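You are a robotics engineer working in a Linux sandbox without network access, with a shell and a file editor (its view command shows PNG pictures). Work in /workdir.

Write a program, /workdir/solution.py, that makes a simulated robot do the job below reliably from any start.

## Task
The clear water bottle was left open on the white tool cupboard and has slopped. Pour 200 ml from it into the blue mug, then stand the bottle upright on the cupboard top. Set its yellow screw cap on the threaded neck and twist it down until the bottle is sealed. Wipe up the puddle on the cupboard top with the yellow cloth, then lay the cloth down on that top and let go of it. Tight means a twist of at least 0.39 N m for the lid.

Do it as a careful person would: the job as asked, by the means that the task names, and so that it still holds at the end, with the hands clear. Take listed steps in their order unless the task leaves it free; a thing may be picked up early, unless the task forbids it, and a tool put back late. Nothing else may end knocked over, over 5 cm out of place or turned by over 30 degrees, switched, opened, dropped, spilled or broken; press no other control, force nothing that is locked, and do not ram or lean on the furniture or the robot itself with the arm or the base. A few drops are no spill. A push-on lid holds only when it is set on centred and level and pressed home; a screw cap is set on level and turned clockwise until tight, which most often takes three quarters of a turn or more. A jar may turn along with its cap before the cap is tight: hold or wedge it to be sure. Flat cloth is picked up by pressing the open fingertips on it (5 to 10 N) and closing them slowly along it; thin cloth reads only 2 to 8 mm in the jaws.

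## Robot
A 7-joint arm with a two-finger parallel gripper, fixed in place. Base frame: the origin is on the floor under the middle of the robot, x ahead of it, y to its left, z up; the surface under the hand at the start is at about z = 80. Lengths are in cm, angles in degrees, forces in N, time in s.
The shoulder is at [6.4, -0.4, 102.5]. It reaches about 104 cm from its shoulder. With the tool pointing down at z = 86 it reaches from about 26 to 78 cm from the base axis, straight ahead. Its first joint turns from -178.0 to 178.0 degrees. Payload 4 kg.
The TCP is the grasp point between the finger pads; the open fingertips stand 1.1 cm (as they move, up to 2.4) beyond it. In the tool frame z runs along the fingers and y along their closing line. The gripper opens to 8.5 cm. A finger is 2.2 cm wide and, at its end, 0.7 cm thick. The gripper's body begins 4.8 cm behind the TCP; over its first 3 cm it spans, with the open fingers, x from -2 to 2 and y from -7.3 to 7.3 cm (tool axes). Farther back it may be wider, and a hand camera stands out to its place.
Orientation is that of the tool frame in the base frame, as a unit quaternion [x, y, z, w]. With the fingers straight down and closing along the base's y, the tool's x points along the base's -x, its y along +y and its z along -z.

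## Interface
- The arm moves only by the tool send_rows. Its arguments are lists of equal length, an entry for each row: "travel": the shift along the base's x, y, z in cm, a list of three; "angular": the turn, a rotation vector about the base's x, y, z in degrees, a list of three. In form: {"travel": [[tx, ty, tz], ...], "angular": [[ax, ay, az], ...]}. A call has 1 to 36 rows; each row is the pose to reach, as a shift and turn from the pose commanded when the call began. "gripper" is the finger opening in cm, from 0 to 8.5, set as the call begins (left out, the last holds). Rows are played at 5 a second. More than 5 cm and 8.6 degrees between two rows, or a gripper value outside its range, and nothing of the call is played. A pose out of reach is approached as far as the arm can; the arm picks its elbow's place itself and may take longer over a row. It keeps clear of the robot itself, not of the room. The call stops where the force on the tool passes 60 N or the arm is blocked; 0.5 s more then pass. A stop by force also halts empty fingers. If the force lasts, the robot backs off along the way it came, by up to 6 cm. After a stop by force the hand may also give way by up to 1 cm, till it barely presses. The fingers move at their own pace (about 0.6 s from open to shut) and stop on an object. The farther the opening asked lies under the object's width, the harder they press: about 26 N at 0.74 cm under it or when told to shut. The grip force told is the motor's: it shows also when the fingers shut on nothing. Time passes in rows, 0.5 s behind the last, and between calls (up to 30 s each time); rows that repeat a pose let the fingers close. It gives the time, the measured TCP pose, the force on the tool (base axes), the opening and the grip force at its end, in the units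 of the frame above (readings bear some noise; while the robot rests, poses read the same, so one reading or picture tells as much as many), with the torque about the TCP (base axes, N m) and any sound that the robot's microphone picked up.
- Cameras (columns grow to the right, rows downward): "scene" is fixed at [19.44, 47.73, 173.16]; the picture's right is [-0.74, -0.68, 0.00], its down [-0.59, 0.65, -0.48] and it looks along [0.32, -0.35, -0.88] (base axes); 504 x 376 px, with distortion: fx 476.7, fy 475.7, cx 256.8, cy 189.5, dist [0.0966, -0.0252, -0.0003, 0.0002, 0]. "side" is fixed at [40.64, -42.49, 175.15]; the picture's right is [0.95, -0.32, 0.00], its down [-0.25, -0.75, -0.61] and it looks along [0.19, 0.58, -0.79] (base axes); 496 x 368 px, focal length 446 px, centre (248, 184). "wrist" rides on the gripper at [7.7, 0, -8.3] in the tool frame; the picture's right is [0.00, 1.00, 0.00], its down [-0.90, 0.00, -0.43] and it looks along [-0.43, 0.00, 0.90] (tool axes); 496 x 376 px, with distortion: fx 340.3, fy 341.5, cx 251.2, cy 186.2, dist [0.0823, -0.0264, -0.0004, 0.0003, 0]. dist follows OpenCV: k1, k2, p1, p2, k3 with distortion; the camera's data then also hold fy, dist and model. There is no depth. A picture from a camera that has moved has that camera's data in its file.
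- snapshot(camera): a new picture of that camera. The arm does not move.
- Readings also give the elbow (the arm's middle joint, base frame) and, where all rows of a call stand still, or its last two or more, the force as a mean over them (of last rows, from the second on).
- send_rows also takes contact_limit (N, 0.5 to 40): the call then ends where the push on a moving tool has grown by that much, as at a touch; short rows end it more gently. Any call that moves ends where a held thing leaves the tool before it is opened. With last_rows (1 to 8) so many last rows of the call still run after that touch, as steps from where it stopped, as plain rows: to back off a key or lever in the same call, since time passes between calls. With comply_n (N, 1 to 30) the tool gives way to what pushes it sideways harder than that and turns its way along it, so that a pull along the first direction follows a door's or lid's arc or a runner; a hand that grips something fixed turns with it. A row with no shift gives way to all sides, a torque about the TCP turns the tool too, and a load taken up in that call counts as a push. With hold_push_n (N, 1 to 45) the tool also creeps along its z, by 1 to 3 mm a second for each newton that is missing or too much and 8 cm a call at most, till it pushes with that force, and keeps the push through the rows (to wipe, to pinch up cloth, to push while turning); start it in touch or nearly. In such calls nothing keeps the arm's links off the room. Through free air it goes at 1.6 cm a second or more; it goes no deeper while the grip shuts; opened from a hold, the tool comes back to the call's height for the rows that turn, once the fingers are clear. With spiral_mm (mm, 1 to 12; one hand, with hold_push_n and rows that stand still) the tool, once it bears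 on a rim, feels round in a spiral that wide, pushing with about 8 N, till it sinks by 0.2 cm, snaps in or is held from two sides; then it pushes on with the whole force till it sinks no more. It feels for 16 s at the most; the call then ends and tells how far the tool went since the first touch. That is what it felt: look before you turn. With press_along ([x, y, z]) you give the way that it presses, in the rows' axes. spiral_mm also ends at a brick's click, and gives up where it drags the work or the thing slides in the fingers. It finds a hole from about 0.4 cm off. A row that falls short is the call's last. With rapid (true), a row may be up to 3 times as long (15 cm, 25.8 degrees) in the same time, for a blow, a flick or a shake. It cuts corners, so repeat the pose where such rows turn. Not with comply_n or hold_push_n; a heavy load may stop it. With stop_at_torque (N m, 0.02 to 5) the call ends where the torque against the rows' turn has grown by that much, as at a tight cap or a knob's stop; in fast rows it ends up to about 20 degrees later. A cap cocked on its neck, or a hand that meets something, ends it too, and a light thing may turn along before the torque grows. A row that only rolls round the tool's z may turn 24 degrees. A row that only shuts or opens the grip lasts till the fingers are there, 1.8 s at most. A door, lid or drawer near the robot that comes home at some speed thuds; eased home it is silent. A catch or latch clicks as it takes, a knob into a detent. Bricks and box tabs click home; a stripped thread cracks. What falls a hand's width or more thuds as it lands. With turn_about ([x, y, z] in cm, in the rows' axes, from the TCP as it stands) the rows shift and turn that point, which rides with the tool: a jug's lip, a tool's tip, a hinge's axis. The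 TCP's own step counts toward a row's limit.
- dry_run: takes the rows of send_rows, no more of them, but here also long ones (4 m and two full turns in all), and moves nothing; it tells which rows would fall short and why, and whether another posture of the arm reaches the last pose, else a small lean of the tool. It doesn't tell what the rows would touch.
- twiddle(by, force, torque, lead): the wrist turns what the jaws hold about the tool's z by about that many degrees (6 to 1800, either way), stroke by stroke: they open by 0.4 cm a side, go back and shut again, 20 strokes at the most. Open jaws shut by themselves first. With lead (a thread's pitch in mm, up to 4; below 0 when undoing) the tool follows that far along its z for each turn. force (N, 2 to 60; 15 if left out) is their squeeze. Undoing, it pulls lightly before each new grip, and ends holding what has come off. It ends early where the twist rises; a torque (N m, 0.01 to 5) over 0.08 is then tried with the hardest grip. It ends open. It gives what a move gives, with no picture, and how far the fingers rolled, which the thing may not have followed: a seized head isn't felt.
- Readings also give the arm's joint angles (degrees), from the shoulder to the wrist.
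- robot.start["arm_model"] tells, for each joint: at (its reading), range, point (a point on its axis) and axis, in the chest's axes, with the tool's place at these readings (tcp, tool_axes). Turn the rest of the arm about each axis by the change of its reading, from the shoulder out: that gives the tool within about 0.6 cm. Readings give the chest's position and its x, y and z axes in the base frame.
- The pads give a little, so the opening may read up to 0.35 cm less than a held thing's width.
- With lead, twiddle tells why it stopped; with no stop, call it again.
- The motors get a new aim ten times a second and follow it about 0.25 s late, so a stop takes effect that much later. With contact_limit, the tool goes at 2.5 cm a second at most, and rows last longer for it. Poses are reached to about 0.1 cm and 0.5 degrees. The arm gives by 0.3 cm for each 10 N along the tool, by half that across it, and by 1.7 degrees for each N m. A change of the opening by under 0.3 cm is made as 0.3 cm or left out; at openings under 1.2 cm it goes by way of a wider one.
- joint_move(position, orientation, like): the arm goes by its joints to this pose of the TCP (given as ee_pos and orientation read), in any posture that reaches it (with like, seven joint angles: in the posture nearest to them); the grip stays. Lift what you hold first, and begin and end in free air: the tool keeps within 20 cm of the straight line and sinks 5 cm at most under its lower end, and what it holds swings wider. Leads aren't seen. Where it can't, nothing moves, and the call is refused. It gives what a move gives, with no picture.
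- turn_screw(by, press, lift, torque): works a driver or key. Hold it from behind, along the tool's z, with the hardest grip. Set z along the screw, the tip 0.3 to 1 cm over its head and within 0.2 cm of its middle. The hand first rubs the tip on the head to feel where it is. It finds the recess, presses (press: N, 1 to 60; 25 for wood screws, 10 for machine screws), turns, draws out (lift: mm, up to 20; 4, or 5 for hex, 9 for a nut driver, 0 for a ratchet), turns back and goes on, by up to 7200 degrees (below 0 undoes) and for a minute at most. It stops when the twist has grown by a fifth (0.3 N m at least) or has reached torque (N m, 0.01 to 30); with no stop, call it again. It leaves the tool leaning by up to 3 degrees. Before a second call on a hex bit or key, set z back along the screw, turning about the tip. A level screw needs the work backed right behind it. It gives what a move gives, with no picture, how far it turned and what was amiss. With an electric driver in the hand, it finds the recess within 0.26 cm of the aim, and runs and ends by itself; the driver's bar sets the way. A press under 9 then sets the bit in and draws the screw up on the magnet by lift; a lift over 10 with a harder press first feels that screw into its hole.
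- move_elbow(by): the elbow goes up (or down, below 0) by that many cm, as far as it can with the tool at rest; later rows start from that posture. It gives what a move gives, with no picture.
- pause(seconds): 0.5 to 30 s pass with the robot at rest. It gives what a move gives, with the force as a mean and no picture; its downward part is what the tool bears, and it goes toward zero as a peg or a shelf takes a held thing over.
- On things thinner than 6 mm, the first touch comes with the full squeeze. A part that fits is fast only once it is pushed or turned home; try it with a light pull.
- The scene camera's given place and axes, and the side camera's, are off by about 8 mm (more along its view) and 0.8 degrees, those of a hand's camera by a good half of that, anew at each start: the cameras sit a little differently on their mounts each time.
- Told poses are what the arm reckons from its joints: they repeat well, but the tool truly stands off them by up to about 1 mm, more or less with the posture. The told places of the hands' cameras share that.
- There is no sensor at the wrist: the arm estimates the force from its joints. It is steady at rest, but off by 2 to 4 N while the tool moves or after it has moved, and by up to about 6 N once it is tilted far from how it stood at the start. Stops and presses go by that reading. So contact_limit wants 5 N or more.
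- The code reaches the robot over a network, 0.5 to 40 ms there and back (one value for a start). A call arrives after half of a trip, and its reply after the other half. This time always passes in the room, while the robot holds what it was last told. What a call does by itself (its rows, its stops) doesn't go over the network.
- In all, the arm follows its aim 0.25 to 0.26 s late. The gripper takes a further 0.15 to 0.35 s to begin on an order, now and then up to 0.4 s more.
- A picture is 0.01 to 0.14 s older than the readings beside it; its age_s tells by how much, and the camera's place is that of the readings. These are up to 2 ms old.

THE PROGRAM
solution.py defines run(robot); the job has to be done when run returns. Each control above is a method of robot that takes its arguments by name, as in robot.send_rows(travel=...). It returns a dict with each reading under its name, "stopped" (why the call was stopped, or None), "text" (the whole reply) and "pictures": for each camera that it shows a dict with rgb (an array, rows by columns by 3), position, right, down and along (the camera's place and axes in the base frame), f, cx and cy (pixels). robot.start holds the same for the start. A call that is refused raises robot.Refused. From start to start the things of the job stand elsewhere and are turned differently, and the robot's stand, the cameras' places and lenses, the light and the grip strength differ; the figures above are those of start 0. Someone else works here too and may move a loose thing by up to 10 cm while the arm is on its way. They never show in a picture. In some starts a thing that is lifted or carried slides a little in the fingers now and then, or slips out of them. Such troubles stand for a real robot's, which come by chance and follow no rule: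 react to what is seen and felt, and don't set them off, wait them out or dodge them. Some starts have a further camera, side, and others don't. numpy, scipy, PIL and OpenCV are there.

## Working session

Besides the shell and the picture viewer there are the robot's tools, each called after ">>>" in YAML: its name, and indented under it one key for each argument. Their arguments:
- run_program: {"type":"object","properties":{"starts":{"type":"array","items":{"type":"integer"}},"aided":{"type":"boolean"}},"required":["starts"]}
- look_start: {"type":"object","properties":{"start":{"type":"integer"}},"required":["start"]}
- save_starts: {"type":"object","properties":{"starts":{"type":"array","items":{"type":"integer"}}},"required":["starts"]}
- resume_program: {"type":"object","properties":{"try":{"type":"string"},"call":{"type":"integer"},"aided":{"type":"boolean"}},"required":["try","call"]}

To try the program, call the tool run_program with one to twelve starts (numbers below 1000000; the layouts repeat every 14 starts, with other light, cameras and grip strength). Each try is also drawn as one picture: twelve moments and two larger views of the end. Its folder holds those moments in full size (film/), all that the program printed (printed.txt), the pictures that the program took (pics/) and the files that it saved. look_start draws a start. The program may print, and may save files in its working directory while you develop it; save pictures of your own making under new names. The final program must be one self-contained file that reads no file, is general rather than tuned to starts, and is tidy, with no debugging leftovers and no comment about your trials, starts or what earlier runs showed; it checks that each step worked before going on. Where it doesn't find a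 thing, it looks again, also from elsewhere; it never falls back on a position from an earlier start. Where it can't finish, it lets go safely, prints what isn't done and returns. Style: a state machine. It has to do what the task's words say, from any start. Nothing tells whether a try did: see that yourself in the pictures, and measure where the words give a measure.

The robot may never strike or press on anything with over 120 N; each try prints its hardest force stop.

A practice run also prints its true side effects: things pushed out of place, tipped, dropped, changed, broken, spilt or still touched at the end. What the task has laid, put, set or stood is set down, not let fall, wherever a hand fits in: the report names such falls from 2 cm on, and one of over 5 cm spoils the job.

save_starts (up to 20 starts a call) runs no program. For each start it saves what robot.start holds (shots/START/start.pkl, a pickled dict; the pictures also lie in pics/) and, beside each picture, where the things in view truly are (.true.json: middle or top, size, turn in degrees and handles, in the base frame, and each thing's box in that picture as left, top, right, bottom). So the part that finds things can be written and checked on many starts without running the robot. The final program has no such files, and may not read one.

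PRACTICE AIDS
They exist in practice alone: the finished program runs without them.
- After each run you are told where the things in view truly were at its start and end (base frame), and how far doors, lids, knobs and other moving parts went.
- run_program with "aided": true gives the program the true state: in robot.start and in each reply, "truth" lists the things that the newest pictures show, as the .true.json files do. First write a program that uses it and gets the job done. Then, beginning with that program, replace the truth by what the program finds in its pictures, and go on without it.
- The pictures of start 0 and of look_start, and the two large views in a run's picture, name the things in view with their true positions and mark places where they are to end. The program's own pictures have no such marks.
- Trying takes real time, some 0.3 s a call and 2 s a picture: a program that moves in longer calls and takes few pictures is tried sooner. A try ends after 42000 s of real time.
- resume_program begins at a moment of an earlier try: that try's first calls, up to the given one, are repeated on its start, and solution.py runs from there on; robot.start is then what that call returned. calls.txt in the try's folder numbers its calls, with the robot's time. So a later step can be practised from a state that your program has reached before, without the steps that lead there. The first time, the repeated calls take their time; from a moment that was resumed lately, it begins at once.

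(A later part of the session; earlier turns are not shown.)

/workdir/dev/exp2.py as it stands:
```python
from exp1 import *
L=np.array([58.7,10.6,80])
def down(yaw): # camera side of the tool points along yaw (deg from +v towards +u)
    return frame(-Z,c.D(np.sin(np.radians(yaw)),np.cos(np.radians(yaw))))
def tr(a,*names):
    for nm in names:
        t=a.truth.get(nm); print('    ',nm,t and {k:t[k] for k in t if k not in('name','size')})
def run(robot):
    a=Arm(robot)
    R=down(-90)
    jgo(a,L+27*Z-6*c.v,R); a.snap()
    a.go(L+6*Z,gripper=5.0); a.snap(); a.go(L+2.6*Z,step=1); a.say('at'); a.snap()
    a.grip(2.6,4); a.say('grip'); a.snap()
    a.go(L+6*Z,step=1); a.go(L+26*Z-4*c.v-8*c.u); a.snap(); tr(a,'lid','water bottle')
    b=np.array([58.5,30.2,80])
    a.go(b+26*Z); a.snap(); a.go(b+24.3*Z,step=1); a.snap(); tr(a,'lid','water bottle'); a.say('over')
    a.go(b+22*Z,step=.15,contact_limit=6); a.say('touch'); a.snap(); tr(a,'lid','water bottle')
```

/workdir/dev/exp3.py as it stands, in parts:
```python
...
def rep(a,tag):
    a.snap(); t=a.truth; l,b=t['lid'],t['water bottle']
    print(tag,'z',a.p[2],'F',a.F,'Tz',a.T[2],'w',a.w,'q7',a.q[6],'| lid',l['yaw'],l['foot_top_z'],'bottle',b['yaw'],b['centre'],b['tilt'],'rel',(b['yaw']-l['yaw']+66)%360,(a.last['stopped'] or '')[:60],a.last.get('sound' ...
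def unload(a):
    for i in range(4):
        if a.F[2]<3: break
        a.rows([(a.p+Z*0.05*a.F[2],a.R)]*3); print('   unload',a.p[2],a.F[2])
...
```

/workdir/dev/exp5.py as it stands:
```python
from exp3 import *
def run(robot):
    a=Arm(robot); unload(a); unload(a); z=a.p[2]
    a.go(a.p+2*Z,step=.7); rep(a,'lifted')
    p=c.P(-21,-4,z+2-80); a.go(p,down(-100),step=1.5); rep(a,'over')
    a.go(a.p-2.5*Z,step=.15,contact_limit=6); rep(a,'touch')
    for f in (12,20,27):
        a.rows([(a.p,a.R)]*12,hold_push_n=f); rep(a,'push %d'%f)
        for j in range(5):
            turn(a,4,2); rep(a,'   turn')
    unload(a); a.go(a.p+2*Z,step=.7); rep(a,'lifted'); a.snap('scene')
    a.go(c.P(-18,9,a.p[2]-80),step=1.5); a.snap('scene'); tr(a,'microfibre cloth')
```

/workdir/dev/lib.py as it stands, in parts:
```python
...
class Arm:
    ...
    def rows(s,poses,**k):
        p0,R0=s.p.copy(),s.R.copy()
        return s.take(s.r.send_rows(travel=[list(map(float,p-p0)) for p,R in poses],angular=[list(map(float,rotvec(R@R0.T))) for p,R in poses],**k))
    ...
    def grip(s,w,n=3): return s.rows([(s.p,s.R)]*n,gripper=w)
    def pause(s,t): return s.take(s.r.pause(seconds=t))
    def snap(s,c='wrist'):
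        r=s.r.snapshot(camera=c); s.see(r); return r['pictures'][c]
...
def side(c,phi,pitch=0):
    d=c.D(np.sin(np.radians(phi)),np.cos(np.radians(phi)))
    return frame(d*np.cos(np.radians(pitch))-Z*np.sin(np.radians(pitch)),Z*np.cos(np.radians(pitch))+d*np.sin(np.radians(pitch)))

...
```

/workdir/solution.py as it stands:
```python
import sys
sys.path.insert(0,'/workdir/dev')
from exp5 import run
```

>>> resume_program:
  try: "010_start0"
  call: 69
  aided: true

```text
start 0: the program ran to its end; ended at 158 s after 51 calls; force stops 0; side effects: water bottle/cap is still touched; picture: runs/013_start0/film.png
truly, at the start (base frame, cm): water bottle middle [65.1, 31.9, 90.6], turned 70.0 degrees; mug middle [52.3, 46.0, 84.7], turned -53.0 degrees; tool cupboard top top [64.8, 11.0, 80.0], turned -45.0 degrees; microfibre cloth middle [42.5, 23.0, 80.3], its own corners [[58.9, 22.7, 80.5], [43.4, 38.9, 80.3], [27.0, 23.4, 80.4], [42.4, 7.2, 80.3]], 100% lying open
truly, at the end (base frame, cm): water bottle middle [58.4, 30.1, 92.7], turned 43.0 degrees; mug middle [52.3, 46.0, 84.7], turned -53.0 degrees; tool cupboard top top [64.8, 11.0, 80.0], turned -45.0 degrees; microfibre cloth middle [42.5, 23.0, 80.3], its own corners [[58.9, 22.7, 80.5], [43.4, 38.9, 80.3], [27.0, 23.4, 80.4], [42.4, 7.2, 80.3]], 100% lying open; lid middle [58.5, 30.2, 103.1], turned -135.0 degrees; top left parts cabinet drawer middle [72.5, 18.2, 103.4], slid to 0.0 (shut 0.0, open 12.5); middle left parts cabinet drawer middle [72.5, 18.2, 93.7], slid to 0.0 (shut 0.0, open 12.5); bottom left parts cabinet drawer middle [72.5, 18.2, 84.0], slid to 0.0 (shut 0.0, open 12.5); top second parts cabinet drawer middle [79.4, 11.3, 103.4], slid to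 0.0 (shut 0.0, open 12.5); middle second parts cabinet drawer middle [79.4, 11.3, 93.7], slid to 0.0 (shut 0.0, open 12.5); bottom second parts cabinet drawer middle [79.4, 11.3, 84.0], slid to 0.0 (shut 0.0, open 12.5); top third parts cabinet drawer middle [86.2, 4.4, 103.4], slid to 0.0 (shut 0.0, open 12.5); middle third parts cabinet drawer middle [86.2, 4.4, 93.7], slid to 0.0 (shut 0.0, open 12.5); angle bracket middle [86.3, 4.5, 93.9], turned -135.0 degrees; bottom third parts cabinet drawer middle [86.2, 4.4, 84.0], slid to 0.0 (shut 0.0, open 12.5)
truly, parts that move: top left parts cabinet drawer slides from 0 (shut) to 125 (open) mm: 0 at the start, 0 to 0 on the way, 0 at the end; middle left parts cabinet drawer slides from 0 (shut) to 125 (open) mm: 0 at the start, 0 to 0 on the way, 0 at the end; bottom left parts cabinet drawer slides from 0 (shut) to 125 (open) mm: 0 at the start, 0 to 0 on the way, 0 at the end; top second parts cabinet drawer slides from 0 (shut) to 125 (open) mm: 0 at the start, 0 to 0 on the way, 0 at the end; middle second parts cabinet drawer slides from 0 (shut) to 125 (open) mm: 0 at the start, 0 to 0 on the way, 0 at the end; bottom second parts cabinet drawer slides from 0 (shut) to 125 (open) mm: 0 at the start, 0 to 0 on the way, 0 at the end; top third parts cabinet drawer slides from 0 (shut) to 125 (open) mm: 0 at the start, 0 to 0 on the way, 0 at the end; middle third parts cabinet drawer slides from 0 (shut) to 125 (open) mm: 0 at the start, 0 to 0 on the way, 0 at the end
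ottle 93.0 [47.2, 23.1, 90.9] 0 rel 242.0  
   turn z 103.3 F [-0.3   1.03  6.66] Tz 0.07 w 3.17 q7 87.7 | lid -87.0 [100.6, 102.0] bottle 89.0 [47.2, 23.1, 90.9] 0 rel 242.0  
   turn z 103.28 F [1.02 0.43 6.59] Tz 0.04 w 3.17 q7 84.0 | lid -91.0 [100.6, 101.9] bottle 86.0 [47.2, 23.1, 90.9] 0 rel 243.0  
   turn z 103.28 F [1.73 0.   8.06] Tz -0.02 w 3.17 q7 80.3 | lid -95.0 [100.6, 101.9] bottle 81.0 [47.2, 23.1, 90.9] 0 rel 242.0  
push 20 z 103.22 F [ 0.32 -0.29 16.6 ] Tz 0.14 w 3.17 q7 80.2 | lid -95.0 [100.6, 101.9] bottle 82.0 [47.3, 23.1, 90.9] 0 rel 243.0  
   turn z 103.24 F [ 2.32 -0.89 19.02] Tz 0.08 w 3.17 q7 76.8 | lid -99.0 [100.6, 101.9] bottle 78.0 [47.3, 23.2, 90.9] 0 rel 243.0  
   turn z 103.25 F [ 1.53  0.26 20.11] Tz 0.07 w 3.17 q7 73.5 | lid -103.0 [100.6, 101.9] bottle 74.0 [47.3, 23.2, 90.9] 0 rel 243.0  
   turn z 103.24 F [-0.22  0.61 18.49] Tz 0.09 w 3.17 q7 69.6 | lid -107.0 [100.6, 101.9] bottle 70.0 [47.3, 23.2, 90.9] 0 rel 243.0  
   turn z 103.24 F [-0.39  1.07 19.65] Tz 0.12 w 3.17 q7 66.5 | lid -111.0 [100.6, 101.9] bottle 66.0 [47.3, 23.2, 90.9] 0 rel 243.0  
   turn z 103.23 F [-0.92  0.37 19.71] Tz 0.17 w 3.17 q7 62.4 | lid -115.0 [100.6, 101.9] bottle 62.0 [47.3, 23.2, 90.9] 0 rel 243.0  
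push 27 z 103.2 F [-0.89  0.89 24.58] Tz 0.09 w 3.17 q7 62.4 | lid -115.0 [100.6, 101.9] bottle 63.0 [47.4, 23.2, 90.9] 0 rel 244.0  
   turn z 103.2 F [-0.48  1.29 24.66] Tz 0.12 w 3.17 q7 59.3 | lid -119.0 [100.6, 101.9] bottle 59.0 [47.4, 23.2, 90.9] 0 rel 244.0  
   turn z 103.23 F [ 0.81  1.37 23.04] Tz 0.13 w 3.17 q7 55.6 | lid -123.0 [100.6, 101.9] bottle 55.0 [47.4, 23.2, 90.9] 0 rel 244.0  
   turn z 103.2 F [ 0.66  1.06 25.06] Tz 0.1 w 3.17 q7 52.0 | lid -127.0 [100.6, 101.9] bottle 51.0 [47.4, 23.2, 90.9] 0 rel 244.0  
   turn z 103.21 F [ 1.17  1.15 22.76] Tz 0.09 w 3.17 q7 48.4 | lid -131.0 [100.6, 101.9] bottle 47.0 [47.4, 23.2, 90.9] 0 rel 244.0  
   turn z 103.2 F [ 0.34 -1.15 24.47] Tz 0.1 w 3.17 q7 44.7 | lid -135.0 [100.6, 101.9] bottle 43.0 [47.4, 23.2, 90.9] 0 rel 244.0  
   unload 103.27 3.9
   unload 103.3 1.74
lifted z 105.11 F [ 0.1  1.4 -3. ] Tz -0.08 w 3.17 q7 45.2 | lid -135.0 [102.5, 103.8] bottle 43.0 [47.1, 23.0, 92.8] 0 rel 244.0  
     microfibre cloth {'centre': [42.5, 23.0, 80.3], 'corners': [[42.4, 7.2, 80.3], [58.9, 22.7, 80.5], [43.4, 38.9, 80.3], [27.0, 23.4, 80.4]], 'top_z': 80.5, 'own_corners': [[58.9, 22.7, 80.5], [43.4, 38.9, 80.3], [27.0, 23.4, 80.4], [42.4, 7.2, 80.3]], 'lies_open': 1.0}
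```

```bash
cd /workdir; cat > dev/exp6.py <<'E'
from exp3 import *
def turn2(a,deg,step=1,**k):
    n=int(np.ceil(abs(deg)/step)); return a.rows([(a.p,rot(-Z,deg*i/n)@a.R) for i in range(1,n+1)],**k)
def brief(a,tag): print(tag,'t',a.t,'z',a.p[2],'F',a.F,'Tz',a.T[2],'w',a.w,'q7',a.q[6],(a.last['stopped'] or '')[:70])
def run(robot):
    a=Arm(robot); unload(a); unload(a)
    a.grip(4.2,3); a.go(np.r_[58.6,30.15,105.3],down(-150),astep=8); a.grip(0,5); rep(a,'over')
    for i in range(6): turn2(a,3,1.5); brief(a,'air')
    a.go(a.p-2*Z,step=.15,contact_limit=6); rep(a,'touch')
    a.rows([(a.p,a.R)]*20,hold_push_n=45); rep(a,'push')
    turn2(a,16,2); brief(a,'turn')
    for i in range(4): a.pause(0.5); brief(a,'  rest')
    rep(a,'')
    for thr in (0.25,0.3,0.35,0.4,0.45,0.5,0.3,0.35,0.4,0.45):
        turn2(a,-1.2,1.2); brief(a,'back'); r=turn2(a,10,1,stop_at_torque=thr); brief(a,'thr %.2f'%thr); a.pause(0.5); rep(a,'     ')
    print(r['text'])
E
sed -i 's/exp5/exp6/' solution.py
```

```text
(no output)
```

>>> resume_program:
  try: "010_start0"
  call: 69
  aided: true

```text
start 0: the program ran to its end; ended at 184 s after 62 calls; force stops 0; side effects: water bottle/cap is still touched; picture: runs/014_start0/film.png
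truly, at the start (base frame, cm): water bottle middle [65.1, 31.9, 90.6], turned 70.0 degrees; mug middle [52.3, 46.0, 84.7], turned -53.0 degrees; tool cupboard top top [64.8, 11.0, 80.0], turned -45.0 degrees; microfibre cloth middle [42.5, 23.0, 80.3], its own corners [[58.9, 22.7, 80.5], [43.4, 38.9, 80.3], [27.0, 23.4, 80.4], [42.4, 7.2, 80.3]], 100% lying open
truly, at the end (base frame, cm): water bottle middle [59.2, 31.1, 90.7], turned 29.0 degrees; mug middle [52.3, 46.0, 84.7], turned -53.0 degrees; tool cupboard top top [64.8, 11.0, 80.0], turned -45.0 degrees; microfibre cloth middle [42.5, 23.0, 80.3], its own corners [[58.9, 22.7, 80.5], [43.4, 38.9, 80.3], [27.0, 23.4, 80.4], [42.4, 7.2, 80.3]], 100% lying open; lid middle [59.2, 31.0, 101.0], turned -154.0 degrees; top left parts cabinet drawer middle [72.5, 18.2, 103.4], slid to 0.0 (shut 0.0, open 12.5); middle left parts cabinet drawer middle [72.5, 18.2, 93.7], slid to 0.0 (shut 0.0, open 12.5); bottom left parts cabinet drawer middle [72.5, 18.2, 84.0], slid to 0.0 (shut 0.0, open 12.5); top second parts cabinet drawer middle [79.4, 11.3, 103.4], slid to 0.0 (shut 0.0, open 12.5); middle second parts cabinet drawer middle [79.4, 11.3, 93.7], slid to 0.0 (shut 0.0, open 12.5); bottom second parts cabinet drawer middle [79.4, 11.3, 84.0], slid to 0.0 (shut 0.0, open 12.5); top third parts cabinet drawer middle [86.2, 4.4, 103.4], slid to 0.0 (shut 0.0, open 12.5); middle third parts cabinet drawer middle [86.2, 4.4, 93.7], slid to 0.0 (shut 0.0, open 12.5); angle bracket middle [86.3, 4.5, 93.9], turned -135.0 degrees; bottom third parts cabinet drawer middle [86.2, 4.4, 84.0], slid to 0.0 (shut 0.0, open 12.5)
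truly, parts that move: top left parts cabinet drawer slides from 0 (shut) to 125 (open) mm: 0 at the start, 0 to 0 on the way, 0 at the end; middle left parts cabinet drawer slides from 0 (shut) to 125 (open) mm: 0 at the start, 0 to 0 on the way, 0 at the end; bottom left parts cabinet drawer slides from 0 (shut) to 125 (open) mm: 0 at the start, 0 to 0 on the way, 0 at the end; top second parts cabinet drawer slides from 0 (shut) to 125 (open) mm: 0 at the start, 0 to 0 on the way, 0 at the end; middle second parts cabinet drawer slides from 0 (shut) to 125 (open) mm: 0 at the start, 0 to 0 on the way, 0 at the end; bottom second parts cabinet drawer slides from 0 (shut) to 125 (open) mm: 0 at the start, 0 to 0 on the way, 0 at the end; top third parts cabinet drawer slides from 0 (shut) to 125 (open) mm: 0 at the start, 0 to 0 on the way, 0 at the end; middle third parts cabinet drawer slides from 0 (shut) to 125 (open) mm: 0 at the start, 0 to 0 on the way, 0 at the end
5 w 0.0 q7 110.7 
thr 0.35 t 151.8 z 104.09 F [ 0.  -0.4  5.3] Tz -0.02 w 0.0 q7 101.0 
      z 104.09 F [ 0.02 -0.37  5.2 ] Tz -0.02 w 0.0 q7 100.9 | lid -132.0 [100.4, 101.7] bottle 51.0 [58.5, 30.7, 90.7] 0 rel 249.0  
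back t 153.7 z 104.09 F [-1.2 -0.3  4.4] Tz -0.03 w 0.0 q7 101.8 
thr 0.40 t 156.3 z 104.09 F [ 0.2 -0.8  3.8] Tz -0.08 w 0.0 q7 92.8 
      z 104.09 F [ 0.54 -0.4   3.71] Tz -0.07 w 0.0 q7 92.8 | lid -136.0 [100.4, 101.7] bottle 47.0 [58.6, 30.8, 90.7] 0 rel 249.0  
back t 158.1 z 104.08 F [-1.  -1.8  3.9] Tz -0.12 w 0.0 q7 93.7 
thr 0.45 t 161.1 z 104.08 F [-1.1 -0.4  2.9] Tz 0.04 w 0.0 q7 84.4 
      z 104.09 F [-1.09 -0.36  2.85] Tz 0.02 w 0.0 q7 84.3 | lid -139.0 [100.4, 101.7] bottle 44.0 [58.6, 30.9, 90.7] 0 rel 249.0  
back t 162.9 z 104.09 F [-0.5  0.6  2.7] Tz 0.01 w 0.0 q7 85.6 
thr 0.50 t 165.4 z 104.09 F [ 1.4 -1.1  3.4] Tz -0.09 w 0.0 q7 76.3 
      z 104.09 F [ 1.45 -1.09  3.36] Tz -0.09 w 0.0 q7 76.3 | lid -142.0 [100.4, 101.7] bottle 42.0 [58.7, 30.9, 90.7] 0 rel 250.0  
back t 167.2 z 104.09 F [-0.8 -0.8  2.5] Tz -0.04 w 0.0 q7 77.4 
thr 0.30 t 169.8 z 104.08 F [1.6 1.3 1.8] Tz 0.05 w 0.0 q7 67.9 
      z 104.08 F [1.55 1.33 1.75] Tz 0.05 w 0.0 q7 67.8 | lid -145.0 [100.4, 101.7] bottle 38.0 [58.8, 31.0, 90.7] 0 rel 249.0  
back t 171.6 z 104.09 F [-0.5  1.2  2.7] Tz 0.06 w 0.0 q7 69.0 
thr 0.35 t 174.1 z 104.07 F [-0.7  0.3  2.5] Tz 0.04 w 0.0 q7 59.9 
      z 104.07 F [-0.63  0.4   2.57] Tz 0.05 w 0.0 q7 59.9 | lid -149.0 [100.4, 101.7] bottle 34.0 [59.0, 31.0, 90.7] 0 rel 249.0  
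back t 176.0 z 104.08 F [1.1 1.  1.9] Tz 0.07 w 0.0 q7 60.7 
thr 0.40 t 178.5 z 104.08 F [-0.6 -0.2  3.2] Tz -0.01 w 0.0 q7 51.5 
      z 104.08 F [-0.57 -0.23  3.13] Tz 0.0 w 0.0 q7 51.5 | lid -151.0 [100.4, 101.7] bottle 32.0 [59.1, 31.1, 90.7] 0 rel 249.0  
back t 180.3 z 104.08 F [1.8 1.4 3.6] Tz -0.01 w 0.0 q7 52.5 
thr 0.45 t 182.9 z 104.08 F [-0.2  0.8  2.6] Tz 0.14 w 0.0 q7 43.4 
      z 104.08 F [0.02 1.07 3.01] Tz 0.14 w 0.0 q7 43.4 | lid -154.0 [100.4, 101.7] bottle 29.0 [59.2, 31.1, 90.7] 0 rel 249.0  
time: 182.9
ee_pos: [58.44, 30.59, 104.08]
orientation: [0.756, 0.655, 0.005, 0.016]
force: [-0.2, 0.8, 2.6]
wrist_torque: [0.13, 0.06, 0.14]
grip_width: 0.0
grasp_force: 16.4
joint angles: [23.2, 45.2, -23.1, 42.4, 18.1, 94.0, 43.4]
elbow: [33.5, 11.1, 132.29]
joints allow a turn about the tool's z of: [240.0, -140.0]
chest position: [-0.01, -0.0, 102.5]
chest axes: [[1.0, -0.0001, 0.0001], [0.0001, 1.0, 0.0], [-0.0001, 0.0, 1.0]]
```

```bash
cd /workdir; cat runs/$(ls runs | tail -1)/printed.txt
```

```text
   unload 103.02 5.29
   unload 103.02 2.07
over z 105.31 F [-0.46  0.03 -1.9 ] Tz -0.1 w 0.0 q7 151.3 | lid -110.0 [100.4, 101.7] bottle 66.0 [58.6, 30.1, 90.6] 0 rel 242.0  
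air t 122.2 z 105.28 F [ 2.4 -0.3 -1.5] Tz -0.04 w 0.0 q7 148.5 
air t 123.2 z 105.27 F [-0.4 -1.2 -2.9] Tz -0.1 w 0.0 q7 145.5 
air t 124.1 z 105.28 F [1.2 0.7 0.1] Tz -0.05 w 0.0 q7 142.8 
air t 125.0 z 105.27 F [0.1 1.4 0.3] Tz 0.02 w 0.0 q7 140.0 
air t 126.0 z 105.26 F [1.4 0.5 1.5] Tz 0.02 w 0.0 q7 137.1 
air t 126.9 z 105.26 F [-0.4 -0.1 -0.4] Tz 0.07 w 0.0 q7 134.2 
STOPPED stopped in row 13: the force on the tool changed by as much as was asked; the commanded pose now lies on the row's line, as far along as the tool got
touch z 104.1 F [0.4 1.7 1.1] Tz 0.13 w 0.0 q7 133.6 | lid -110.0 [100.4, 101.7] bottle 66.0 [58.6, 30.1, 90.7] 0 rel 242.0 stopped in row 13: the force on the tool changed by as much  
push z 104.02 F [-1.87 -3.54 38.59] Tz 0.13 w 0.0 q7 132.7 | lid -110.0 [100.4, 101.7] bottle 66.0 [58.6, 30.1, 90.7] 0 rel 242.0  
turn t 137.0 z 104.0 F [-3.5  0.7 44.7] Tz 0.22 w 0.0 q7 118.1 
  rest t 138.1 z 104.0 F [-3.23  0.08 45.59] Tz 0.14 w 0.0 q7 118.0 
  rest t 139.1 z 104.0 F [-3.24  0.16 45.58] Tz 0.1 w 0.0 q7 117.9 
  rest t 140.1 z 104.0 F [-3.24  0.23 45.6 ] Tz 0.06 w 0.0 q7 117.9 
  rest t 141.2 z 104.0 F [-3.25  0.29 45.56] Tz 0.05 w 0.0 q7 117.9 
 z 104.0 F [-3.25  0.29 45.56] Tz 0.05 w 0.0 q7 117.9 | lid -126.0 [100.4, 101.7] bottle 57.0 [58.4, 30.4, 90.7] 0 rel 249.0  
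back t 142.0 z 104.0 F [-4.   0.6 46. ] Tz -0.23 w 0.0 q7 118.5 
thr 0.25 t 143.1 z 104.09 F [-0.5  0.1  5.3] Tz -0.05 w 0.0 q7 117.6 stopped in row 4: the torque grew by the amount asked; the commanded p
      z 104.09 F [-0.59  0.21  5.24] Tz -0.02 w 0.0 q7 117.6 | lid -126.0 [100.4, 101.7] bottle 57.0 [58.5, 30.5, 90.7] 0 rel 249.0  
back t 144.9 z 104.09 F [-0.2 -0.3  1.9] Tz -0.02 w 0.0 q7 118.8 
thr 0.30 t 147.5 z 104.09 F [0.4 1.8 2.7] Tz 0.03 w 0.0 q7 109.6 
      z 104.09 F [0.44 1.78 2.64] Tz 0.03 w 0.0 q7 109.5 | lid -131.0 [100.4, 101.7] bottle 53.0 [58.5, 30.6, 90.7] 0 rel 250.0  
back t 149.3 z 104.09 F [-0.1  1.1  2.7] Tz -0.05 w 0.0 q7 110.7 
thr 0.35 t 151.8 z 104.09 F [ 0.  -0.4  5.3] Tz -0.02 w 0.0 q7 101.0 
      z 104.09 F [ 0.02 -0.37  5.2 ] Tz -0.02 w 0.0 q7 100.9 | lid -132.0 [100.4, 101.7] bottle 51.0 [58.5, 30.7, 90.7] 0 rel 249.0  
back t 153.7 z 104.09 F [-1.2 -0.3  4.4] Tz -0.03 w 0.0 q7 101.8 
thr 0.40 t 156.3 z 104.09 F [ 0.2 -0.8  3.8] Tz -0.08 w 0.0 q7 92.8 
      z 104.09 F [ 0.54 -0.4   3.71] Tz -0.07 w 0.0 q7 92.8 | lid -136.0 [100.4, 101.7] bottle 47.0 [58.6, 30.8, 90.7] 0 rel 249.0  
back t 158.1 z 104.08 F [-1.  -1.8  3.9] Tz -0.12 w 0.0 q7 93.7 
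thr 0.45 t 161.1 z 104.08 F [-1.1 -0.4  2.9] Tz 0.04 w 0.0 q7 84.4 
      z 104.09 F [-1.09 -0.36  2.85] Tz 0.02 w 0.0 q7 84.3 | lid -139.0 [100.4, 101.7] bottle 44.0 [58.6, 30.9, 90.7] 0 rel 249.0  
back t 162.9 z 104.09 F [-0.5  0.6  2.7] Tz 0.01 w 0.0 q7 85.6 
thr 0.50 t 165.4 z 104.09 F [ 1.4 -1.1  3.4] Tz -0.09 w 0.0 q7 76.3 
      z 104.09 F [ 1.45 -1.09  3.36] Tz -0.09 w 0.0 q7 76.3 | lid -142.0 [100.4, 101.7] bottle 42.0 [58.7, 30.9, 90.7] 0 rel 250.0  
back t 167.2 z 104.09 F [-0.8 -0.8  2.5] Tz -0.04 w 0.0 q7 77.4 
thr 0.30 t 169.8 z 104.08 F [1.6 1.3 1.8] Tz 0.05 w 0.0 q7 67.9 
      z 104.08 F [1.55 1.33 1.75] Tz 0.05 w 0.0 q7 67.8 | lid -145.0 [100.4, 101.7] bottle 38.0 [58.8, 31.0, 90.7] 0 rel 249.0  
back t 171.6 z 104.09 F [-0.5  1.2  2.7] Tz 0.06 w 0.0 q7 69.0 
thr 0.35 t 174.1 z 104.07 F [-0.7  0.3  2.5] Tz 0.04 w 0.0 q7 59.9 
      z 104.07 F [-0.63  0.4   2.57] Tz 0.05 w 0.0 q7 59.9 | lid -149.0 [100.4, 101.7] bottle 34.0 [59.0, 31.0, 90.7] 0 rel 249.0  
back t 176.0 z 104.08 F [1.1 1.  1.9] Tz 0.07 w 0.0 q7 60.7 
thr 0.40 t 178.5 z 104.08 F [-0.6 -0.2  3.2] Tz -0.01 w 0.0 q7 51.5 
      z 104.08 F [-0.57 -0.23  3.13] Tz 0.0 w 0.0 q7 51.5 | lid -151.0 [100.4, 101.7] bottle 32.0 [59.1, 31.1, 90.7] 0 rel 249.0  
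back t 180.3 z 104.08 F [1.8 1.4 3.6] Tz -0.01 w 0.0 q7 52.5 
thr 0.45 t 182.9 z 104.08 F [-0.2  0.8  2.6] Tz 0.14 w 0.0 q7 43.4 
      z 104.08 F [0.02 1.07 3.01] Tz 0.14 w 0.0 q7 43.4 | lid -154.0 [100.4, 101.7] bottle 29.0 [59.2, 31.1, 90.7] 0 rel 249.0  
time: 182.9
ee_pos: [58.44, 30.59, 104.08]
orientation: [0.756, 0.655, 0.005, 0.016]
force: [-0.2, 0.8, 2.6]
wrist_torque: [0.13, 0.06, 0.14]
grip_width: 0.0
grasp_force: 16.4
joint angles: [23.2, 45.2, -23.1, 42.4, 18.1, 94.0, 43.4]
elbow: [33.5, 11.1, 132.29]
joints allow a turn about the tool's z of: [240.0, -140.0]
chest position: [-0.01, -0.0, 102.5]
chest axes: [[1.0, -0.0001, 0.0001], [0.0001, 1.0, 0.0], [-0.0001, 0.0, 1.0]]
```

```bash
cd /workdir; cat > dev/exp7.py <<'E'
from exp3 import *
def brief(a,tag): print(tag,'p',c.L(a.p),'F(uvz)',c.R.T@a.F,'T',c.R.T@a.T,'w',a.w,(a.last['stopped'] or '')[:50])
def drag(a,n,d,f,tag):
    a.go(a.p+n*4,step=.25,contact_limit=6); brief(a,tag+' touch')
    for s in (1,-1,1,-1):
        a.rows([(a.p,a.R)]*5,hold_push_n=f,press_along=list(n))
        a.rows([(a.p+d*s*.3*i,a.R) for i in range(1,7)],hold_push_n=f,press_along=list(n)); brief(a,tag)
    a.snap(); tr(a,'water bottle')
    a.go(a.p-n*1.5,step=.5); brief(a,'off')
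def run(robot):
    a=Arm(robot); a.say()
    a.go(c.P(-16,10,11.5),side(c,0,10),step=2); brief(a,'free')
    drag(a,-Z,c.u,12,'top')
    a.go(c.P(-16,15,12),step=2)
    drag(a,c.v,c.u,12,'wall')
    a.go(c.P(-16,9,18),step=2); a.go(c.P(-11,8,18),side(c,75,10),step=2,astep=5); a.say()
    drag(a,c.u,c.v,12,'cabinet')
    a.snap('scene')
E
sed -i 's/exp6/exp7/' solution.py; sed -n 18,23p runs/006_start0/calls.txt | cut -c1-200
```

```text
18 34.8 s pause
19 36.2 s send_rows
20 41.3 s send_rows
21 43.2 s send_rows
22 45.6 s send_rows
23 47.5 s send_rows
```

>>> resume_program:
  try: "006_start0"
  call: 20
  aided: true

```text
start 0: the program ran to its end; ended at 104 s after 38 calls; force stops 0; side effects: water bottle is still touched; picture: runs/015_start0/film.png
truly, at the start (base frame, cm): water bottle middle [65.1, 31.9, 90.6], turned 70.0 degrees; mug middle [52.3, 46.0, 84.7], turned -53.0 degrees; tool cupboard top top [64.8, 11.0, 80.0], turned -45.0 degrees; microfibre cloth middle [42.5, 23.0, 80.3], its own corners [[58.9, 22.7, 80.5], [43.4, 38.9, 80.3], [27.0, 23.4, 80.4], [42.4, 7.2, 80.3]], 100% lying open
truly, at the end (base frame, cm): water bottle middle [63.7, 23.0, 99.0], turned -15.0 degrees; mug middle [52.3, 46.0, 84.7], turned -53.0 degrees; tool cupboard top top [64.8, 11.0, 80.0], turned -45.0 degrees; microfibre cloth middle [42.5, 23.0, 80.3], its own corners [[58.9, 22.7, 80.5], [43.4, 38.9, 80.3], [27.0, 23.4, 80.4], [42.4, 7.2, 80.3]], 100% lying open; middle left parts cabinet drawer middle [72.5, 18.2, 93.7], slid to 0.0 (shut 0.0, open 12.5); top left parts cabinet drawer middle [72.5, 18.2, 103.4], slid to 0.0 (shut 0.0, open 12.5); bottom left parts cabinet drawer middle [72.5, 18.2, 84.0], slid to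 0.0 (shut 0.0, open 12.5); middle second parts cabinet drawer middle [79.4, 11.3, 93.7], slid to 0.0 (shut 0.0, open 12.5); top second parts cabinet drawer middle [79.4, 11.3, 103.4], slid to 0.0 (shut 0.0, open 12.5); lid middle [58.7, 10.6, 80.6], turned 135.0 degrees; bottom second parts cabinet drawer middle [79.4, 11.3, 84.0], slid to 0.0 (shut 0.0, open 12.5); middle third parts cabinet drawer middle [86.2, 4.4, 93.7], slid to 0.0 (shut 0.0, open 12.5); top third parts cabinet drawer middle [86.2, 4.4, 103.4], slid to 0.0 (shut 0.0, open 12.5); angle bracket middle [86.3, 4.5, 93.9], turned -135.0 degrees; bottom third parts cabinet drawer middle [86.2, 4.4, 84.0], slid to 0.0 (shut 0.0, open 12.5); middle right parts cabinet drawer middle [93.1, -2.4, 93.7], slid to 0.0 (shut 0.0, open 12.5)
truly, parts that move: top left parts cabinet drawer slides from 0 (shut) to 125 (open) mm: 0 at the start, 0 to 0 on the way, 0 at the end; middle left parts cabinet drawer slides from 0 (shut) to 125 (open) mm: 0 at the start, 0 to 0 on the way, 0 at the end; top second parts cabinet drawer slides from 0 (shut) to 125 (open) mm: 0 at the start, 0 to 0 on the way, 0 at the end; bottom left parts cabinet drawer slides from 0 (shut) to 125 (open) mm: 0 at the start, 0 to 0 on the way, 0 at the end; middle second parts cabinet drawer slides from 0 (shut) to 125 (open) mm: 0 at the start, 0 to 0 on the way, 0 at the end; bottom second parts cabinet drawer slides from 0 (shut) to 125 (open) mm: 0 at the start, 0 to 0 on the way, 0 at the end; top third parts cabinet drawer slides from 0 (shut) to 125 (open) mm: 0 at the start, 0 to 0 on the way, 0 at the end; middle third parts cabinet drawer slides from 0 (shut) to 125 (open) mm: 0 at the start, 0 to 0 on the way, 0 at the end
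ow's line, as far along as the tool got
top touch p [-16.     9.99   9.58] F(uvz) [-0.64  3.18  1.1 ] T [-0.07  0.18  0.02] w 5.81 stopped in row 10: the force on the tool changed b
top p [-14.61  10.17   9.55] F(uvz) [-3.61  1.34  9.2 ] T [0.11 0.3  0.13] w 5.81 
top p [-15.58  10.15   9.55] F(uvz) [ 6.43  2.47 10.2 ] T [0.58 0.11 0.4 ] w 5.83 
top p [-14.6  10.2   9.5] F(uvz) [-6.08  3.11 10.1 ] T [ 0.28  0.33 -0.15] w 5.81 
top p [-15.59  10.09   9.49] F(uvz) [ 7.78  0.14 12.3 ] T [0.26 0.21 0.56] w 5.81 
     water bottle {'centre': [61.0, 29.3, 90.7], 'yaw': 68.0, 'tilt': 1, 'foot_top_z': [80.0, 101.4]}
off p [-16.02  10.03  10.01] F(uvz) [ 1.13  2.4  -5.2 ] T [0.6  0.19 0.14] w 5.76 
STOPPED stopped in row 15: the force on the tool changed by as much as was asked; the commanded pose now lies on the row's line, as far along as the tool got
wall touch p [-16.02  18.08  11.88] F(uvz) [ 1.2   1.63 -5.1 ] T [0.45 0.11 0.24] w 5.81 stopped in row 15: the force on the tool changed b
wall p [-14.46  19.2   11.83] F(uvz) [-1.41 -6.08 -3.9 ] T [0.22 0.26 0.3 ] w 5.71 
wall p [-14.86  19.38  11.79] F(uvz) [10.32 -9.48 -2.4 ] T [0.36 0.25 0.29] w 5.93 
wall p [-14.52  19.31  11.8 ] F(uvz) [ -4.88 -14.35   0.  ] T [0.08 0.18 0.14] w 5.76 
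wall p [-14.88  19.38  11.78] F(uvz) [  9.62 -10.89  -1.5 ] T [0.25 0.24 0.35] w 5.88 
     water bottle {'centre': [67.2, 34.4, 92.8], 'yaw': 60.0, 'tilt': 0, 'foot_top_z': [82.1, 103.4]}
off p [-15.97  18.56  11.97] F(uvz) [ 1.84  2.4  -2.5 ] T [0.12 0.25 0.34] w 5.69 
 t 84.6 p [62.62 24.49 97.99] F [-0.4  0.5 -2.4] T [-0.05  0.09  0.21] w 5.69 11.4 q [ 47.2  50.7  -8.7  95.7 -85.8 -83.2  34.8] None 
STOPPED stopped in row 16: the force on the tool changed by as much as was asked; the commanded pose now lies on the row's line, as far along as the tool got
cabinet touch p [-8.    7.97 17.95] F(uvz) [-2.33 -0.35 -4.  ] T [-0.04 -0.16  0.14] w 5.69 stopped in row 16: the force on the tool changed b
cabinet p [-7.93  9.66 18.  ] F(uvz) [-12.52  -5.73  -4.7 ] T [ 0.06 -0.3  -0.37] w 5.71 
cabinet p [-7.77  8.44 18.02] F(uvz) [-8.2   7.64 -3.2 ] T [-0.08  0.16 -0.13] w 5.93 
cabinet p [-7.93  9.66 17.98] F(uvz) [-10.54  -6.72  -2.4 ] T [ 0.04 -0.19 -0.28] w 5.71 
cabinet p [-7.73  8.38 17.97] F(uvz) [-9.83  6.15 -3.6 ] T [-0.11 -0.11 -0.11] w 5.95 
     water bottle {'centre': [64.3, 22.9, 99.0], 'yaw': -17.0, 'tilt': 0, 'foot_top_z': [88.4, 109.7]}
off p [-8.39  8.07 18.  ] F(uvz) [ 0.92  0.07 -2.3 ] T [-0.02  0.16  0.25] w 5.64
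```

```bash
cd /workdir; cat runs/$(ls runs | tail -1)/printed.txt
```

```text
 t 41.3 p [57.28 37.01 91.52] F [ 4.6 -0.6 -3.8] T [ 0.53 -0.14  0.59] w 5.81 13.4 q [ 22.   52.7  -7.  127.2  17.7 -78.    5.4] None 
free p [-16.04   9.98  11.44] F(uvz) [ 2.83  2.12 -2.2 ] T [0.06 0.26 0.46] w 5.81 
STOPPED stopped in row 10: the force on the tool changed by as much as was asked; the commanded pose now lies on the row's line, as far along as the tool got
top touch p [-16.     9.99   9.58] F(uvz) [-0.64  3.18  1.1 ] T [-0.07  0.18  0.02] w 5.81 stopped in row 10: the force on the tool changed b
top p [-14.61  10.17   9.55] F(uvz) [-3.61  1.34  9.2 ] T [0.11 0.3  0.13] w 5.81 
top p [-15.58  10.15   9.55] F(uvz) [ 6.43  2.47 10.2 ] T [0.58 0.11 0.4 ] w 5.83 
top p [-14.6  10.2   9.5] F(uvz) [-6.08  3.11 10.1 ] T [ 0.28  0.33 -0.15] w 5.81 
top p [-15.59  10.09   9.49] F(uvz) [ 7.78  0.14 12.3 ] T [0.26 0.21 0.56] w 5.81 
     water bottle {'centre': [61.0, 29.3, 90.7], 'yaw': 68.0, 'tilt': 1, 'foot_top_z': [80.0, 101.4]}
off p [-16.02  10.03  10.01] F(uvz) [ 1.13  2.4  -5.2 ] T [0.6  0.19 0.14] w 5.76 
STOPPED stopped in row 15: the force on the tool changed by as much as was asked; the commanded pose now lies on the row's line, as far along as the tool got
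wall touch p [-16.02  18.08  11.88] F(uvz) [ 1.2   1.63 -5.1 ] T [0.45 0.11 0.24] w 5.81 stopped in row 15: the force on the tool changed b
wall p [-14.46  19.2   11.83] F(uvz) [-1.41 -6.08 -3.9 ] T [0.22 0.26 0.3 ] w 5.71 
wall p [-14.86  19.38  11.79] F(uvz) [10.32 -9.48 -2.4 ] T [0.36 0.25 0.29] w 5.93 
wall p [-14.52  19.31  11.8 ] F(uvz) [ -4.88 -14.35   0.  ] T [0.08 0.18 0.14] w 5.76 
wall p [-14.88  19.38  11.78] F(uvz) [  9.62 -10.89  -1.5 ] T [0.25 0.24 0.35] w 5.88 
     water bottle {'centre': [67.2, 34.4, 92.8], 'yaw': 60.0, 'tilt': 0, 'foot_top_z': [82.1, 103.4]}
off p [-15.97  18.56  11.97] F(uvz) [ 1.84  2.4  -2.5 ] T [0.12 0.25 0.34] w 5.69 
 t 84.6 p [62.62 24.49 97.99] F [-0.4  0.5 -2.4] T [-0.05  0.09  0.21] w 5.69 11.4 q [ 47.2  50.7  -8.7  95.7 -85.8 -83.2  34.8] None 
STOPPED stopped in row 16: the force on the tool changed by as much as was asked; the commanded pose now lies on the row's line, as far along as the tool got
cabinet touch p [-8.    7.97 17.95] F(uvz) [-2.33 -0.35 -4.  ] T [-0.04 -0.16  0.14] w 5.69 stopped in row 16: the force on the tool changed b
cabinet p [-7.93  9.66 18.  ] F(uvz) [-12.52  -5.73  -4.7 ] T [ 0.06 -0.3  -0.37] w 5.71 
cabinet p [-7.77  8.44 18.02] F(uvz) [-8.2   7.64 -3.2 ] T [-0.08  0.16 -0.13] w 5.93 
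cabinet p [-7.93  9.66 17.98] F(uvz) [-10.54  -6.72  -2.4 ] T [ 0.04 -0.19 -0.28] w 5.71 
cabinet p [-7.73  8.38 17.97] F(uvz) [-9.83  6.15 -3.6 ] T [-0.11 -0.11 -0.11] w 5.95 
     water bottle {'centre': [64.3, 22.9, 99.0], 'yaw': -17.0, 'tilt': 0, 'foot_top_z': [88.4, 109.7]}
off p [-8.39  8.07 18.  ] F(uvz) [ 0.92  0.07 -2.3 ] T [-0.02  0.16  0.25] w 5.64 
```

```bash
cd /workdir; cat > dev/exp8.py <<'E'
from exp3 import *
def head(phi): return c.D(np.sin(np.radians(phi)),np.cos(np.radians(phi)))
def rep(a,tag):
    a.snap(); t=a.truth; l,b=t['lid'],t['water bottle']
    print(tag,'p',c.L(a.p),'F',c.R.T@a.F,'Tz',a.T[2],'w',a.w,a.last['grasp_force'],'| lid',c.L(l['centre']),'bottle',b['yaw'],c.L(b['centre']),b['tilt'],'rel',(b['yaw']-l['yaw']+66)%360,(a.last['stopped'] or '')[:60],a.last.get('sound',''))
def capgrip(foot,phi,pitch=45):
    R=side(c,phi,pitch); return foot+Z*20.55+R[:,0]*1.1-R[:,2]*0.3,R
def turn_about(p,R,o,Q): return o+Q@(p-o),Q@R
def unload(a,ax=Z):
    for i in range(4):
        if a.F@ax<3: break
        a.rows([(a.p+ax*0.05*(a.F@ax),a.R)]*3)
def trial(a,spot,alpha,lean,N,phi=45,tw=36):
    p,R=capgrip(c.P(spot[0],spot[1],1),phi); a.go(p,R,step=1.5,astep=4)
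    a.go(a.p-1.6*Z,step=.2,contact_limit=5); rep(a,'down')
    foot=c.P(*spot); d=head(lean); Q=rot(np.cross(Z,d),alpha); o=foot+2.5*d; p0,R0=a.p,a.R
    n=max(2,int(alpha/2)); a.rows([turn_about(p0,R0,o,rot(np.cross(Z,d),alpha*i/n)) for i in range(1,n+1)]); rep(a,'tilted')
    ax=Q@Z; ctr=o+Q@(foot-o)
    a.rows([(a.p,a.R)]*12,hold_push_n=N,press_along=list(-ax)); rep(a,'push')
    for j in range(tw//12):
        a.rows([turn_about(a.p,a.R,ctr,rot(-ax,2*i)) for i in range(1,7)],hold_push_n=N,press_along=list(-ax)); T=[a.T@ax]
        for i in range(3): a.pause(.5); T.append(a.T@ax)
        rep(a,'  twist %s'%np.round(T,2))
    unload(a,ax); p0,R0=a.p,a.R
    a.rows([turn_about(p0,R0,o,rot(np.cross(Z,d),-alpha*i/n)) for i in range(1,n+1)]); rep(a,'upright')
    a.go(a.p+Z-0.5*c.u,step=.5)
def run(robot):
    a=Arm(robot); unload(a)
    a.grip(4.6,3); a.go(a.p+5*Z)
    p,R=capgrip(np.r_[58.6,30.1,80],45); jgo(a,p-6*R[:,2],R); a.go(p,step=1.5); a.grip(0,5); rep(a,'grip'); a.go(a.p+Z,step=.5)
    trial(a,(-8.3,8),8,-150,20)
    trial(a,(-8.3,8),20,-130,20)
    a.snap('scene')
E
sed -i 's/exp7/exp8/' solution.py
```

```text
(no output)
```

>>> resume_program:
  try: "010_start0"
  call: 69
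  aided: true

```text
start 0: the program ran to its end; ended at 187 s after 62 calls; force stops 0; side effects: water bottle/cap is still touched; picture: runs/016_start0/film.png
truly, at the start (base frame, cm): water bottle middle [65.1, 31.9, 90.6], turned 70.0 degrees; mug middle [52.3, 46.0, 84.7], turned -53.0 degrees; tool cupboard top top [64.8, 11.0, 80.0], turned -45.0 degrees; microfibre cloth middle [42.5, 23.0, 80.3], its own corners [[58.9, 22.7, 80.5], [43.4, 38.9, 80.3], [27.0, 23.4, 80.4], [42.4, 7.2, 80.3]], 100% lying open
truly, at the end (base frame, cm): water bottle middle [64.3, 22.8, 91.2], turned 39.0 degrees; mug middle [52.3, 46.0, 84.7], turned -53.0 degrees; tool cupboard top top [64.8, 11.0, 80.0], turned -45.0 degrees; microfibre cloth middle [42.5, 23.0, 80.3], its own corners [[58.9, 22.7, 80.5], [43.4, 38.9, 80.3], [27.0, 23.4, 80.4], [42.4, 7.2, 80.3]], 100% lying open; lid middle [64.3, 23.0, 101.5], turned -145.0 degrees; top left parts cabinet drawer middle [72.5, 18.2, 103.4], slid to 0.0 (shut 0.0, open 12.5); middle left parts cabinet drawer middle [72.5, 18.2, 93.7], slid to 0.0 (shut 0.0, open 12.5); top second parts cabinet drawer middle [79.4, 11.3, 103.4], slid to 0.0 (shut 0.0, open 12.5); bottom left parts cabinet drawer middle [72.5, 18.2, 84.0], slid to 0.0 (shut 0.0, open 12.5); middle second parts cabinet drawer middle [79.4, 11.3, 93.7], slid to 0.0 (shut 0.0, open 12.5); bottom second parts cabinet drawer middle [79.4, 11.3, 84.0], slid to 0.0 (shut 0.0, open 12.5); top third parts cabinet drawer middle [86.2, 4.4, 103.4], slid to 0.0 (shut 0.0, open 12.5); middle third parts cabinet drawer middle [86.2, 4.4, 93.7], slid to 0.0 (shut 0.0, open 12.5); angle bracket middle [86.3, 4.5, 93.9], turned -135.0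 degrees; bottom third parts cabinet drawer middle [86.2, 4.4, 84.0], slid to 0.0 (shut 0.0, open 12.5); top right parts cabinet drawer middle [93.1, -2.4, 103.4], slid to 0.0 (shut 0.0, open 12.5)
truly, parts that move: top left parts cabinet drawer slides from 0 (shut) to 125 (open) mm: 0 at the start, 0 to 0 on the way, 0 at the end; middle left parts cabinet drawer slides from 0 (shut) to 125 (open) mm: 0 at the start, 0 to 0 on the way, 0 at the end; bottom left parts cabinet drawer slides from 0 (shut) to 125 (open) mm: 0 at the start, 0 to 0 on the way, 0 at the end; top second parts cabinet drawer slides from 0 (shut) to 125 (open) mm: 0 at the start, 0 to 0 on the way, 0 at the end; middle second parts cabinet drawer slides from 0 (shut) to 125 (open) mm: 0 at the start, 0 to 0 on the way, 0 at the end; bottom second parts cabinet drawer slides from 0 (shut) to 125 (open) mm: 0 at the start, 0 to 0 on the way, 0 at the end; top third parts cabinet drawer slides from 0 (shut) to 125 (open) mm: 0 at the start, 0 to 0 on the way, 0 at the end; middle third parts cabinet drawer slides from 0 (shut) to 125 (open) mm: 0 at the start, 0 to 0 on the way, 0 at the end
line, as far along as the tool got
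down p [-8.22  8.51 21.69] F [-0.85  1.41 -3.3 ] Tz 0.11 w 3.07 25.3 | lid [-8.7   8.13 21.2 ] bottle 67.0 [-8.77  8.2  10.8 ] 1 rel 243.0 stopped in row 8: the force on the tool changed by as much a 
tilted p [-9.72  5.88 21.84] F [ 1.7   1.98 -1.7 ] Tz 0.07 w 3.07 26.0 | lid [-10.11   5.44  21.3 ] bottle 67.0 [-9.48  6.79 11.  ] 8 rel 242.0  
push p [-9.49  6.05 21.72] F [-1.2   0.83 16.12] Tz -0.17 w 3.07 25.7 | lid [-9.9   5.66 21.1 ] bottle 67.0 [-9.33  6.93 10.9 ] 8 rel 242.0  
  twist [0.16 0.11 0.09 0.08] p [-9.26  6.   21.69] F [ 0.01 -1.16 16.98] Tz 0.02 w 3.07 26.1 | lid [-9.69  5.73 21.1 ] bottle 56.0 [-9.12  6.86 10.9 ] 7 rel 244.0  
  twist [0.13 0.07 0.06 0.03] p [-9.21  5.85 21.65] F [-0.36 -0.7  18.97] Tz -0.03 w 3.12 25.8 | lid [-9.69  5.73 21.1 ] bottle 45.0 [-8.91  6.79 10.8 ] 7 rel 244.0  
  twist [0.12 0.08 0.04 0.02] p [-9.13  5.79 21.62] F [ 1.24 -0.2  21.09] Tz 0.0 w 3.12 25.9 | lid [-9.62  5.8  21.1 ] bottle 36.0 [-8.91  6.79 10.9 ] 7 rel 247.0  
upright p [-7.81  8.2  21.46] F [-0.14 -1.13  4.9 ] Tz 0.15 w 3.12 25.2 | lid [-8.34  8.06 21.1 ] bottle 36.0 [-8.27  7.99 10.7 ] 1 rel 247.0  
STOPPED stopped in row 6: the force on the tool changed by as much as was asked; the commanded pose now lies on the row's line, as far along as the tool got
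down p [-8.22  8.45 21.88] F [-0.28 -0.28 -1.5 ] Tz 0.2 w 3.12 25.7 | lid [-8.63  8.06 21.5 ] bottle 72.0 [-8.49  7.92 11.1 ] 1 rel 248.0 stopped in row 6: the force on the tool changed by as much a 
tilted p [-14.21   3.58  21.54] F [-1.7  -0.14 -3.5 ] Tz 0.04 w 3.12 25.7 | lid [-14.42   3.25  20.9 ] bottle 72.0 [-11.6    5.37  11.2 ] 20 rel 247.0  
push p [-13.71   3.95  21.09] F [-2.54 -2.03 14.27] Tz -0.05 w 3.12 26.2 | lid [-13.93   3.61  20.4 ] bottle 72.0 [-10.96   5.87  10.8 ] 21 rel 247.0  
  twist [0.14 0.11 0.07 0.05] p [-13.6    3.94  21.08] F [-4.96 -1.51 18.43] Tz 0.0 w 3.12 26.2 | lid [-13.93   3.75  20.4 ] bottle 63.0 [-11.03   5.94  10.8 ] 21 rel 249.0  
  twist [0.09 0.08 0.05 0.05] p [-13.48   3.8   21.03] F [-3.01 -0.13 16.53] Tz 0.08 w 3.12 25.6 | lid [-13.86   3.68  20.4 ] bottle 51.0 [-10.96   6.01  10.8 ] 21 rel 249.0  
  twist [0.21 0.17 0.15 0.12] p [-13.46   3.75  21.01] F [-4.36 -1.93 18.45] Tz 0.17 w 3.12 25.9 | lid [-13.93   3.75  20.4 ] bottle 41.0 [-11.03   6.08  10.8 ] 21 rel 250.0  
upright p [-7.79  8.27 21.44] F [-1.48  1.77  5.9 ] Tz -0.05 w 3.12 26.0 | lid [-8.34  8.2  21.  ] bottle 39.0 [-8.27  8.13 10.7 ] 0 rel 250.0
```

```bash
cd /workdir; head -c 2500 runs/$(ls runs | tail -1)/printed.txt
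```

```text
j t 126.0 p [ 54.94  30.14 105.79] F [1.6 0.8 0. ] T [0.11 0.22 0.14] w 4.56 0.0 q [ 47.9  17.7  -0.1 100.7  53.4  41.1 -83.2] None 
grip p [-17.49   9.51  21.53] F [-0.87  1.15 -0.09] Tz 0.07 w 3.07 25.8 | lid [-17.89   9.12  21.  ] bottle 66.0 [-17.89   9.12  10.7 ] 0 rel 242.0  
STOPPED stopped in row 8: the force on the tool changed by as much as was asked; the commanded pose now lies on the row's line, as far along as the tool got
down p [-8.22  8.51 21.69] F [-0.85  1.41 -3.3 ] Tz 0.11 w 3.07 25.3 | lid [-8.7   8.13 21.2 ] bottle 67.0 [-8.77  8.2  10.8 ] 1 rel 243.0 stopped in row 8: the force on the tool changed by as much a 
tilted p [-9.72  5.88 21.84] F [ 1.7   1.98 -1.7 ] Tz 0.07 w 3.07 26.0 | lid [-10.11   5.44  21.3 ] bottle 67.0 [-9.48  6.79 11.  ] 8 rel 242.0  
push p [-9.49  6.05 21.72] F [-1.2   0.83 16.12] Tz -0.17 w 3.07 25.7 | lid [-9.9   5.66 21.1 ] bottle 67.0 [-9.33  6.93 10.9 ] 8 rel 242.0  
  twist [0.16 0.11 0.09 0.08] p [-9.26  6.   21.69] F [ 0.01 -1.16 16.98] Tz 0.02 w 3.07 26.1 | lid [-9.69  5.73 21.1 ] bottle 56.0 [-9.12  6.86 10.9 ] 7 rel 244.0  
  twist [0.13 0.07 0.06 0.03] p [-9.21  5.85 21.65] F [-0.36 -0.7  18.97] Tz -0.03 w 3.12 25.8 | lid [-9.69  5.73 21.1 ] bottle 45.0 [-8.91  6.79 10.8 ] 7 rel 244.0  
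  twist [0.12 0.08 0.04 0.02] p [-9.13  5.79 21.62] F [ 1.24 -0.2  21.09] Tz 0.0 w 3.12 25.9 | lid [-9.62  5.8  21.1 ] bottle 36.0 [-8.91  6.79 10.9 ] 7 rel 247.0  
upright p [-7.81  8.2  21.46] F [-0.14 -1.13  4.9 ] Tz 0.15 w 3.12 25.2 | lid [-8.34  8.06 21.1 ] bottle 36.0 [-8.27  7.99 10.7 ] 1 rel 247.0  
STOPPED stopped in row 6: the force on the tool changed by as much as was asked; the commanded pose now lies on the row's line, as far along as the tool got
down p [-8.22  8.45 21.88] F [-0.28 -0.28 -1.5 ] Tz 0.2 w 3.12 25.7 | lid [-8.63  8.06 21.5 ] bottle 72.0 [-8.49  7.92 11.1 ] 1 rel 248.0 stopped in row 6: the force on the tool changed by as much a 
tilted p [-14.21   3.58  21.54] F [-1.7  -0.14 -3.5 ] Tz 0.04 w 3.12 25.7 | lid [-14.42   3.25  20.9 ] bottle 72.0 [-11.6    5.37  11.2 ] 20 rel 247.0  
push p [-13.71   3.95  21.09] F [-2.54 -2.03 14.27] Tz -0.05 w 3.12 26.2 | lid [-13.93   3.61  20.4 ] bottle 72.0 [-10.96   5.87  10.8 ] 21 rel 247.0  
  twist [0.14 0.11 0.07 0.05] p [-13.6    3.94  21.08] F [-4.96 -1.51 18.43] Tz 0.0 w 3.12 26.2 | lid [-13.93   3.75  20.4 ] bottle 63.0 [-11.03   5.94  10.8 ] 21 rel 249.0  
  twist [0.09 0.08 0.05 0.05] p [-13.48   3.8   21.03] F [-3.01 -0.13 16.53] Tz 0.08 w 3.12 
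```

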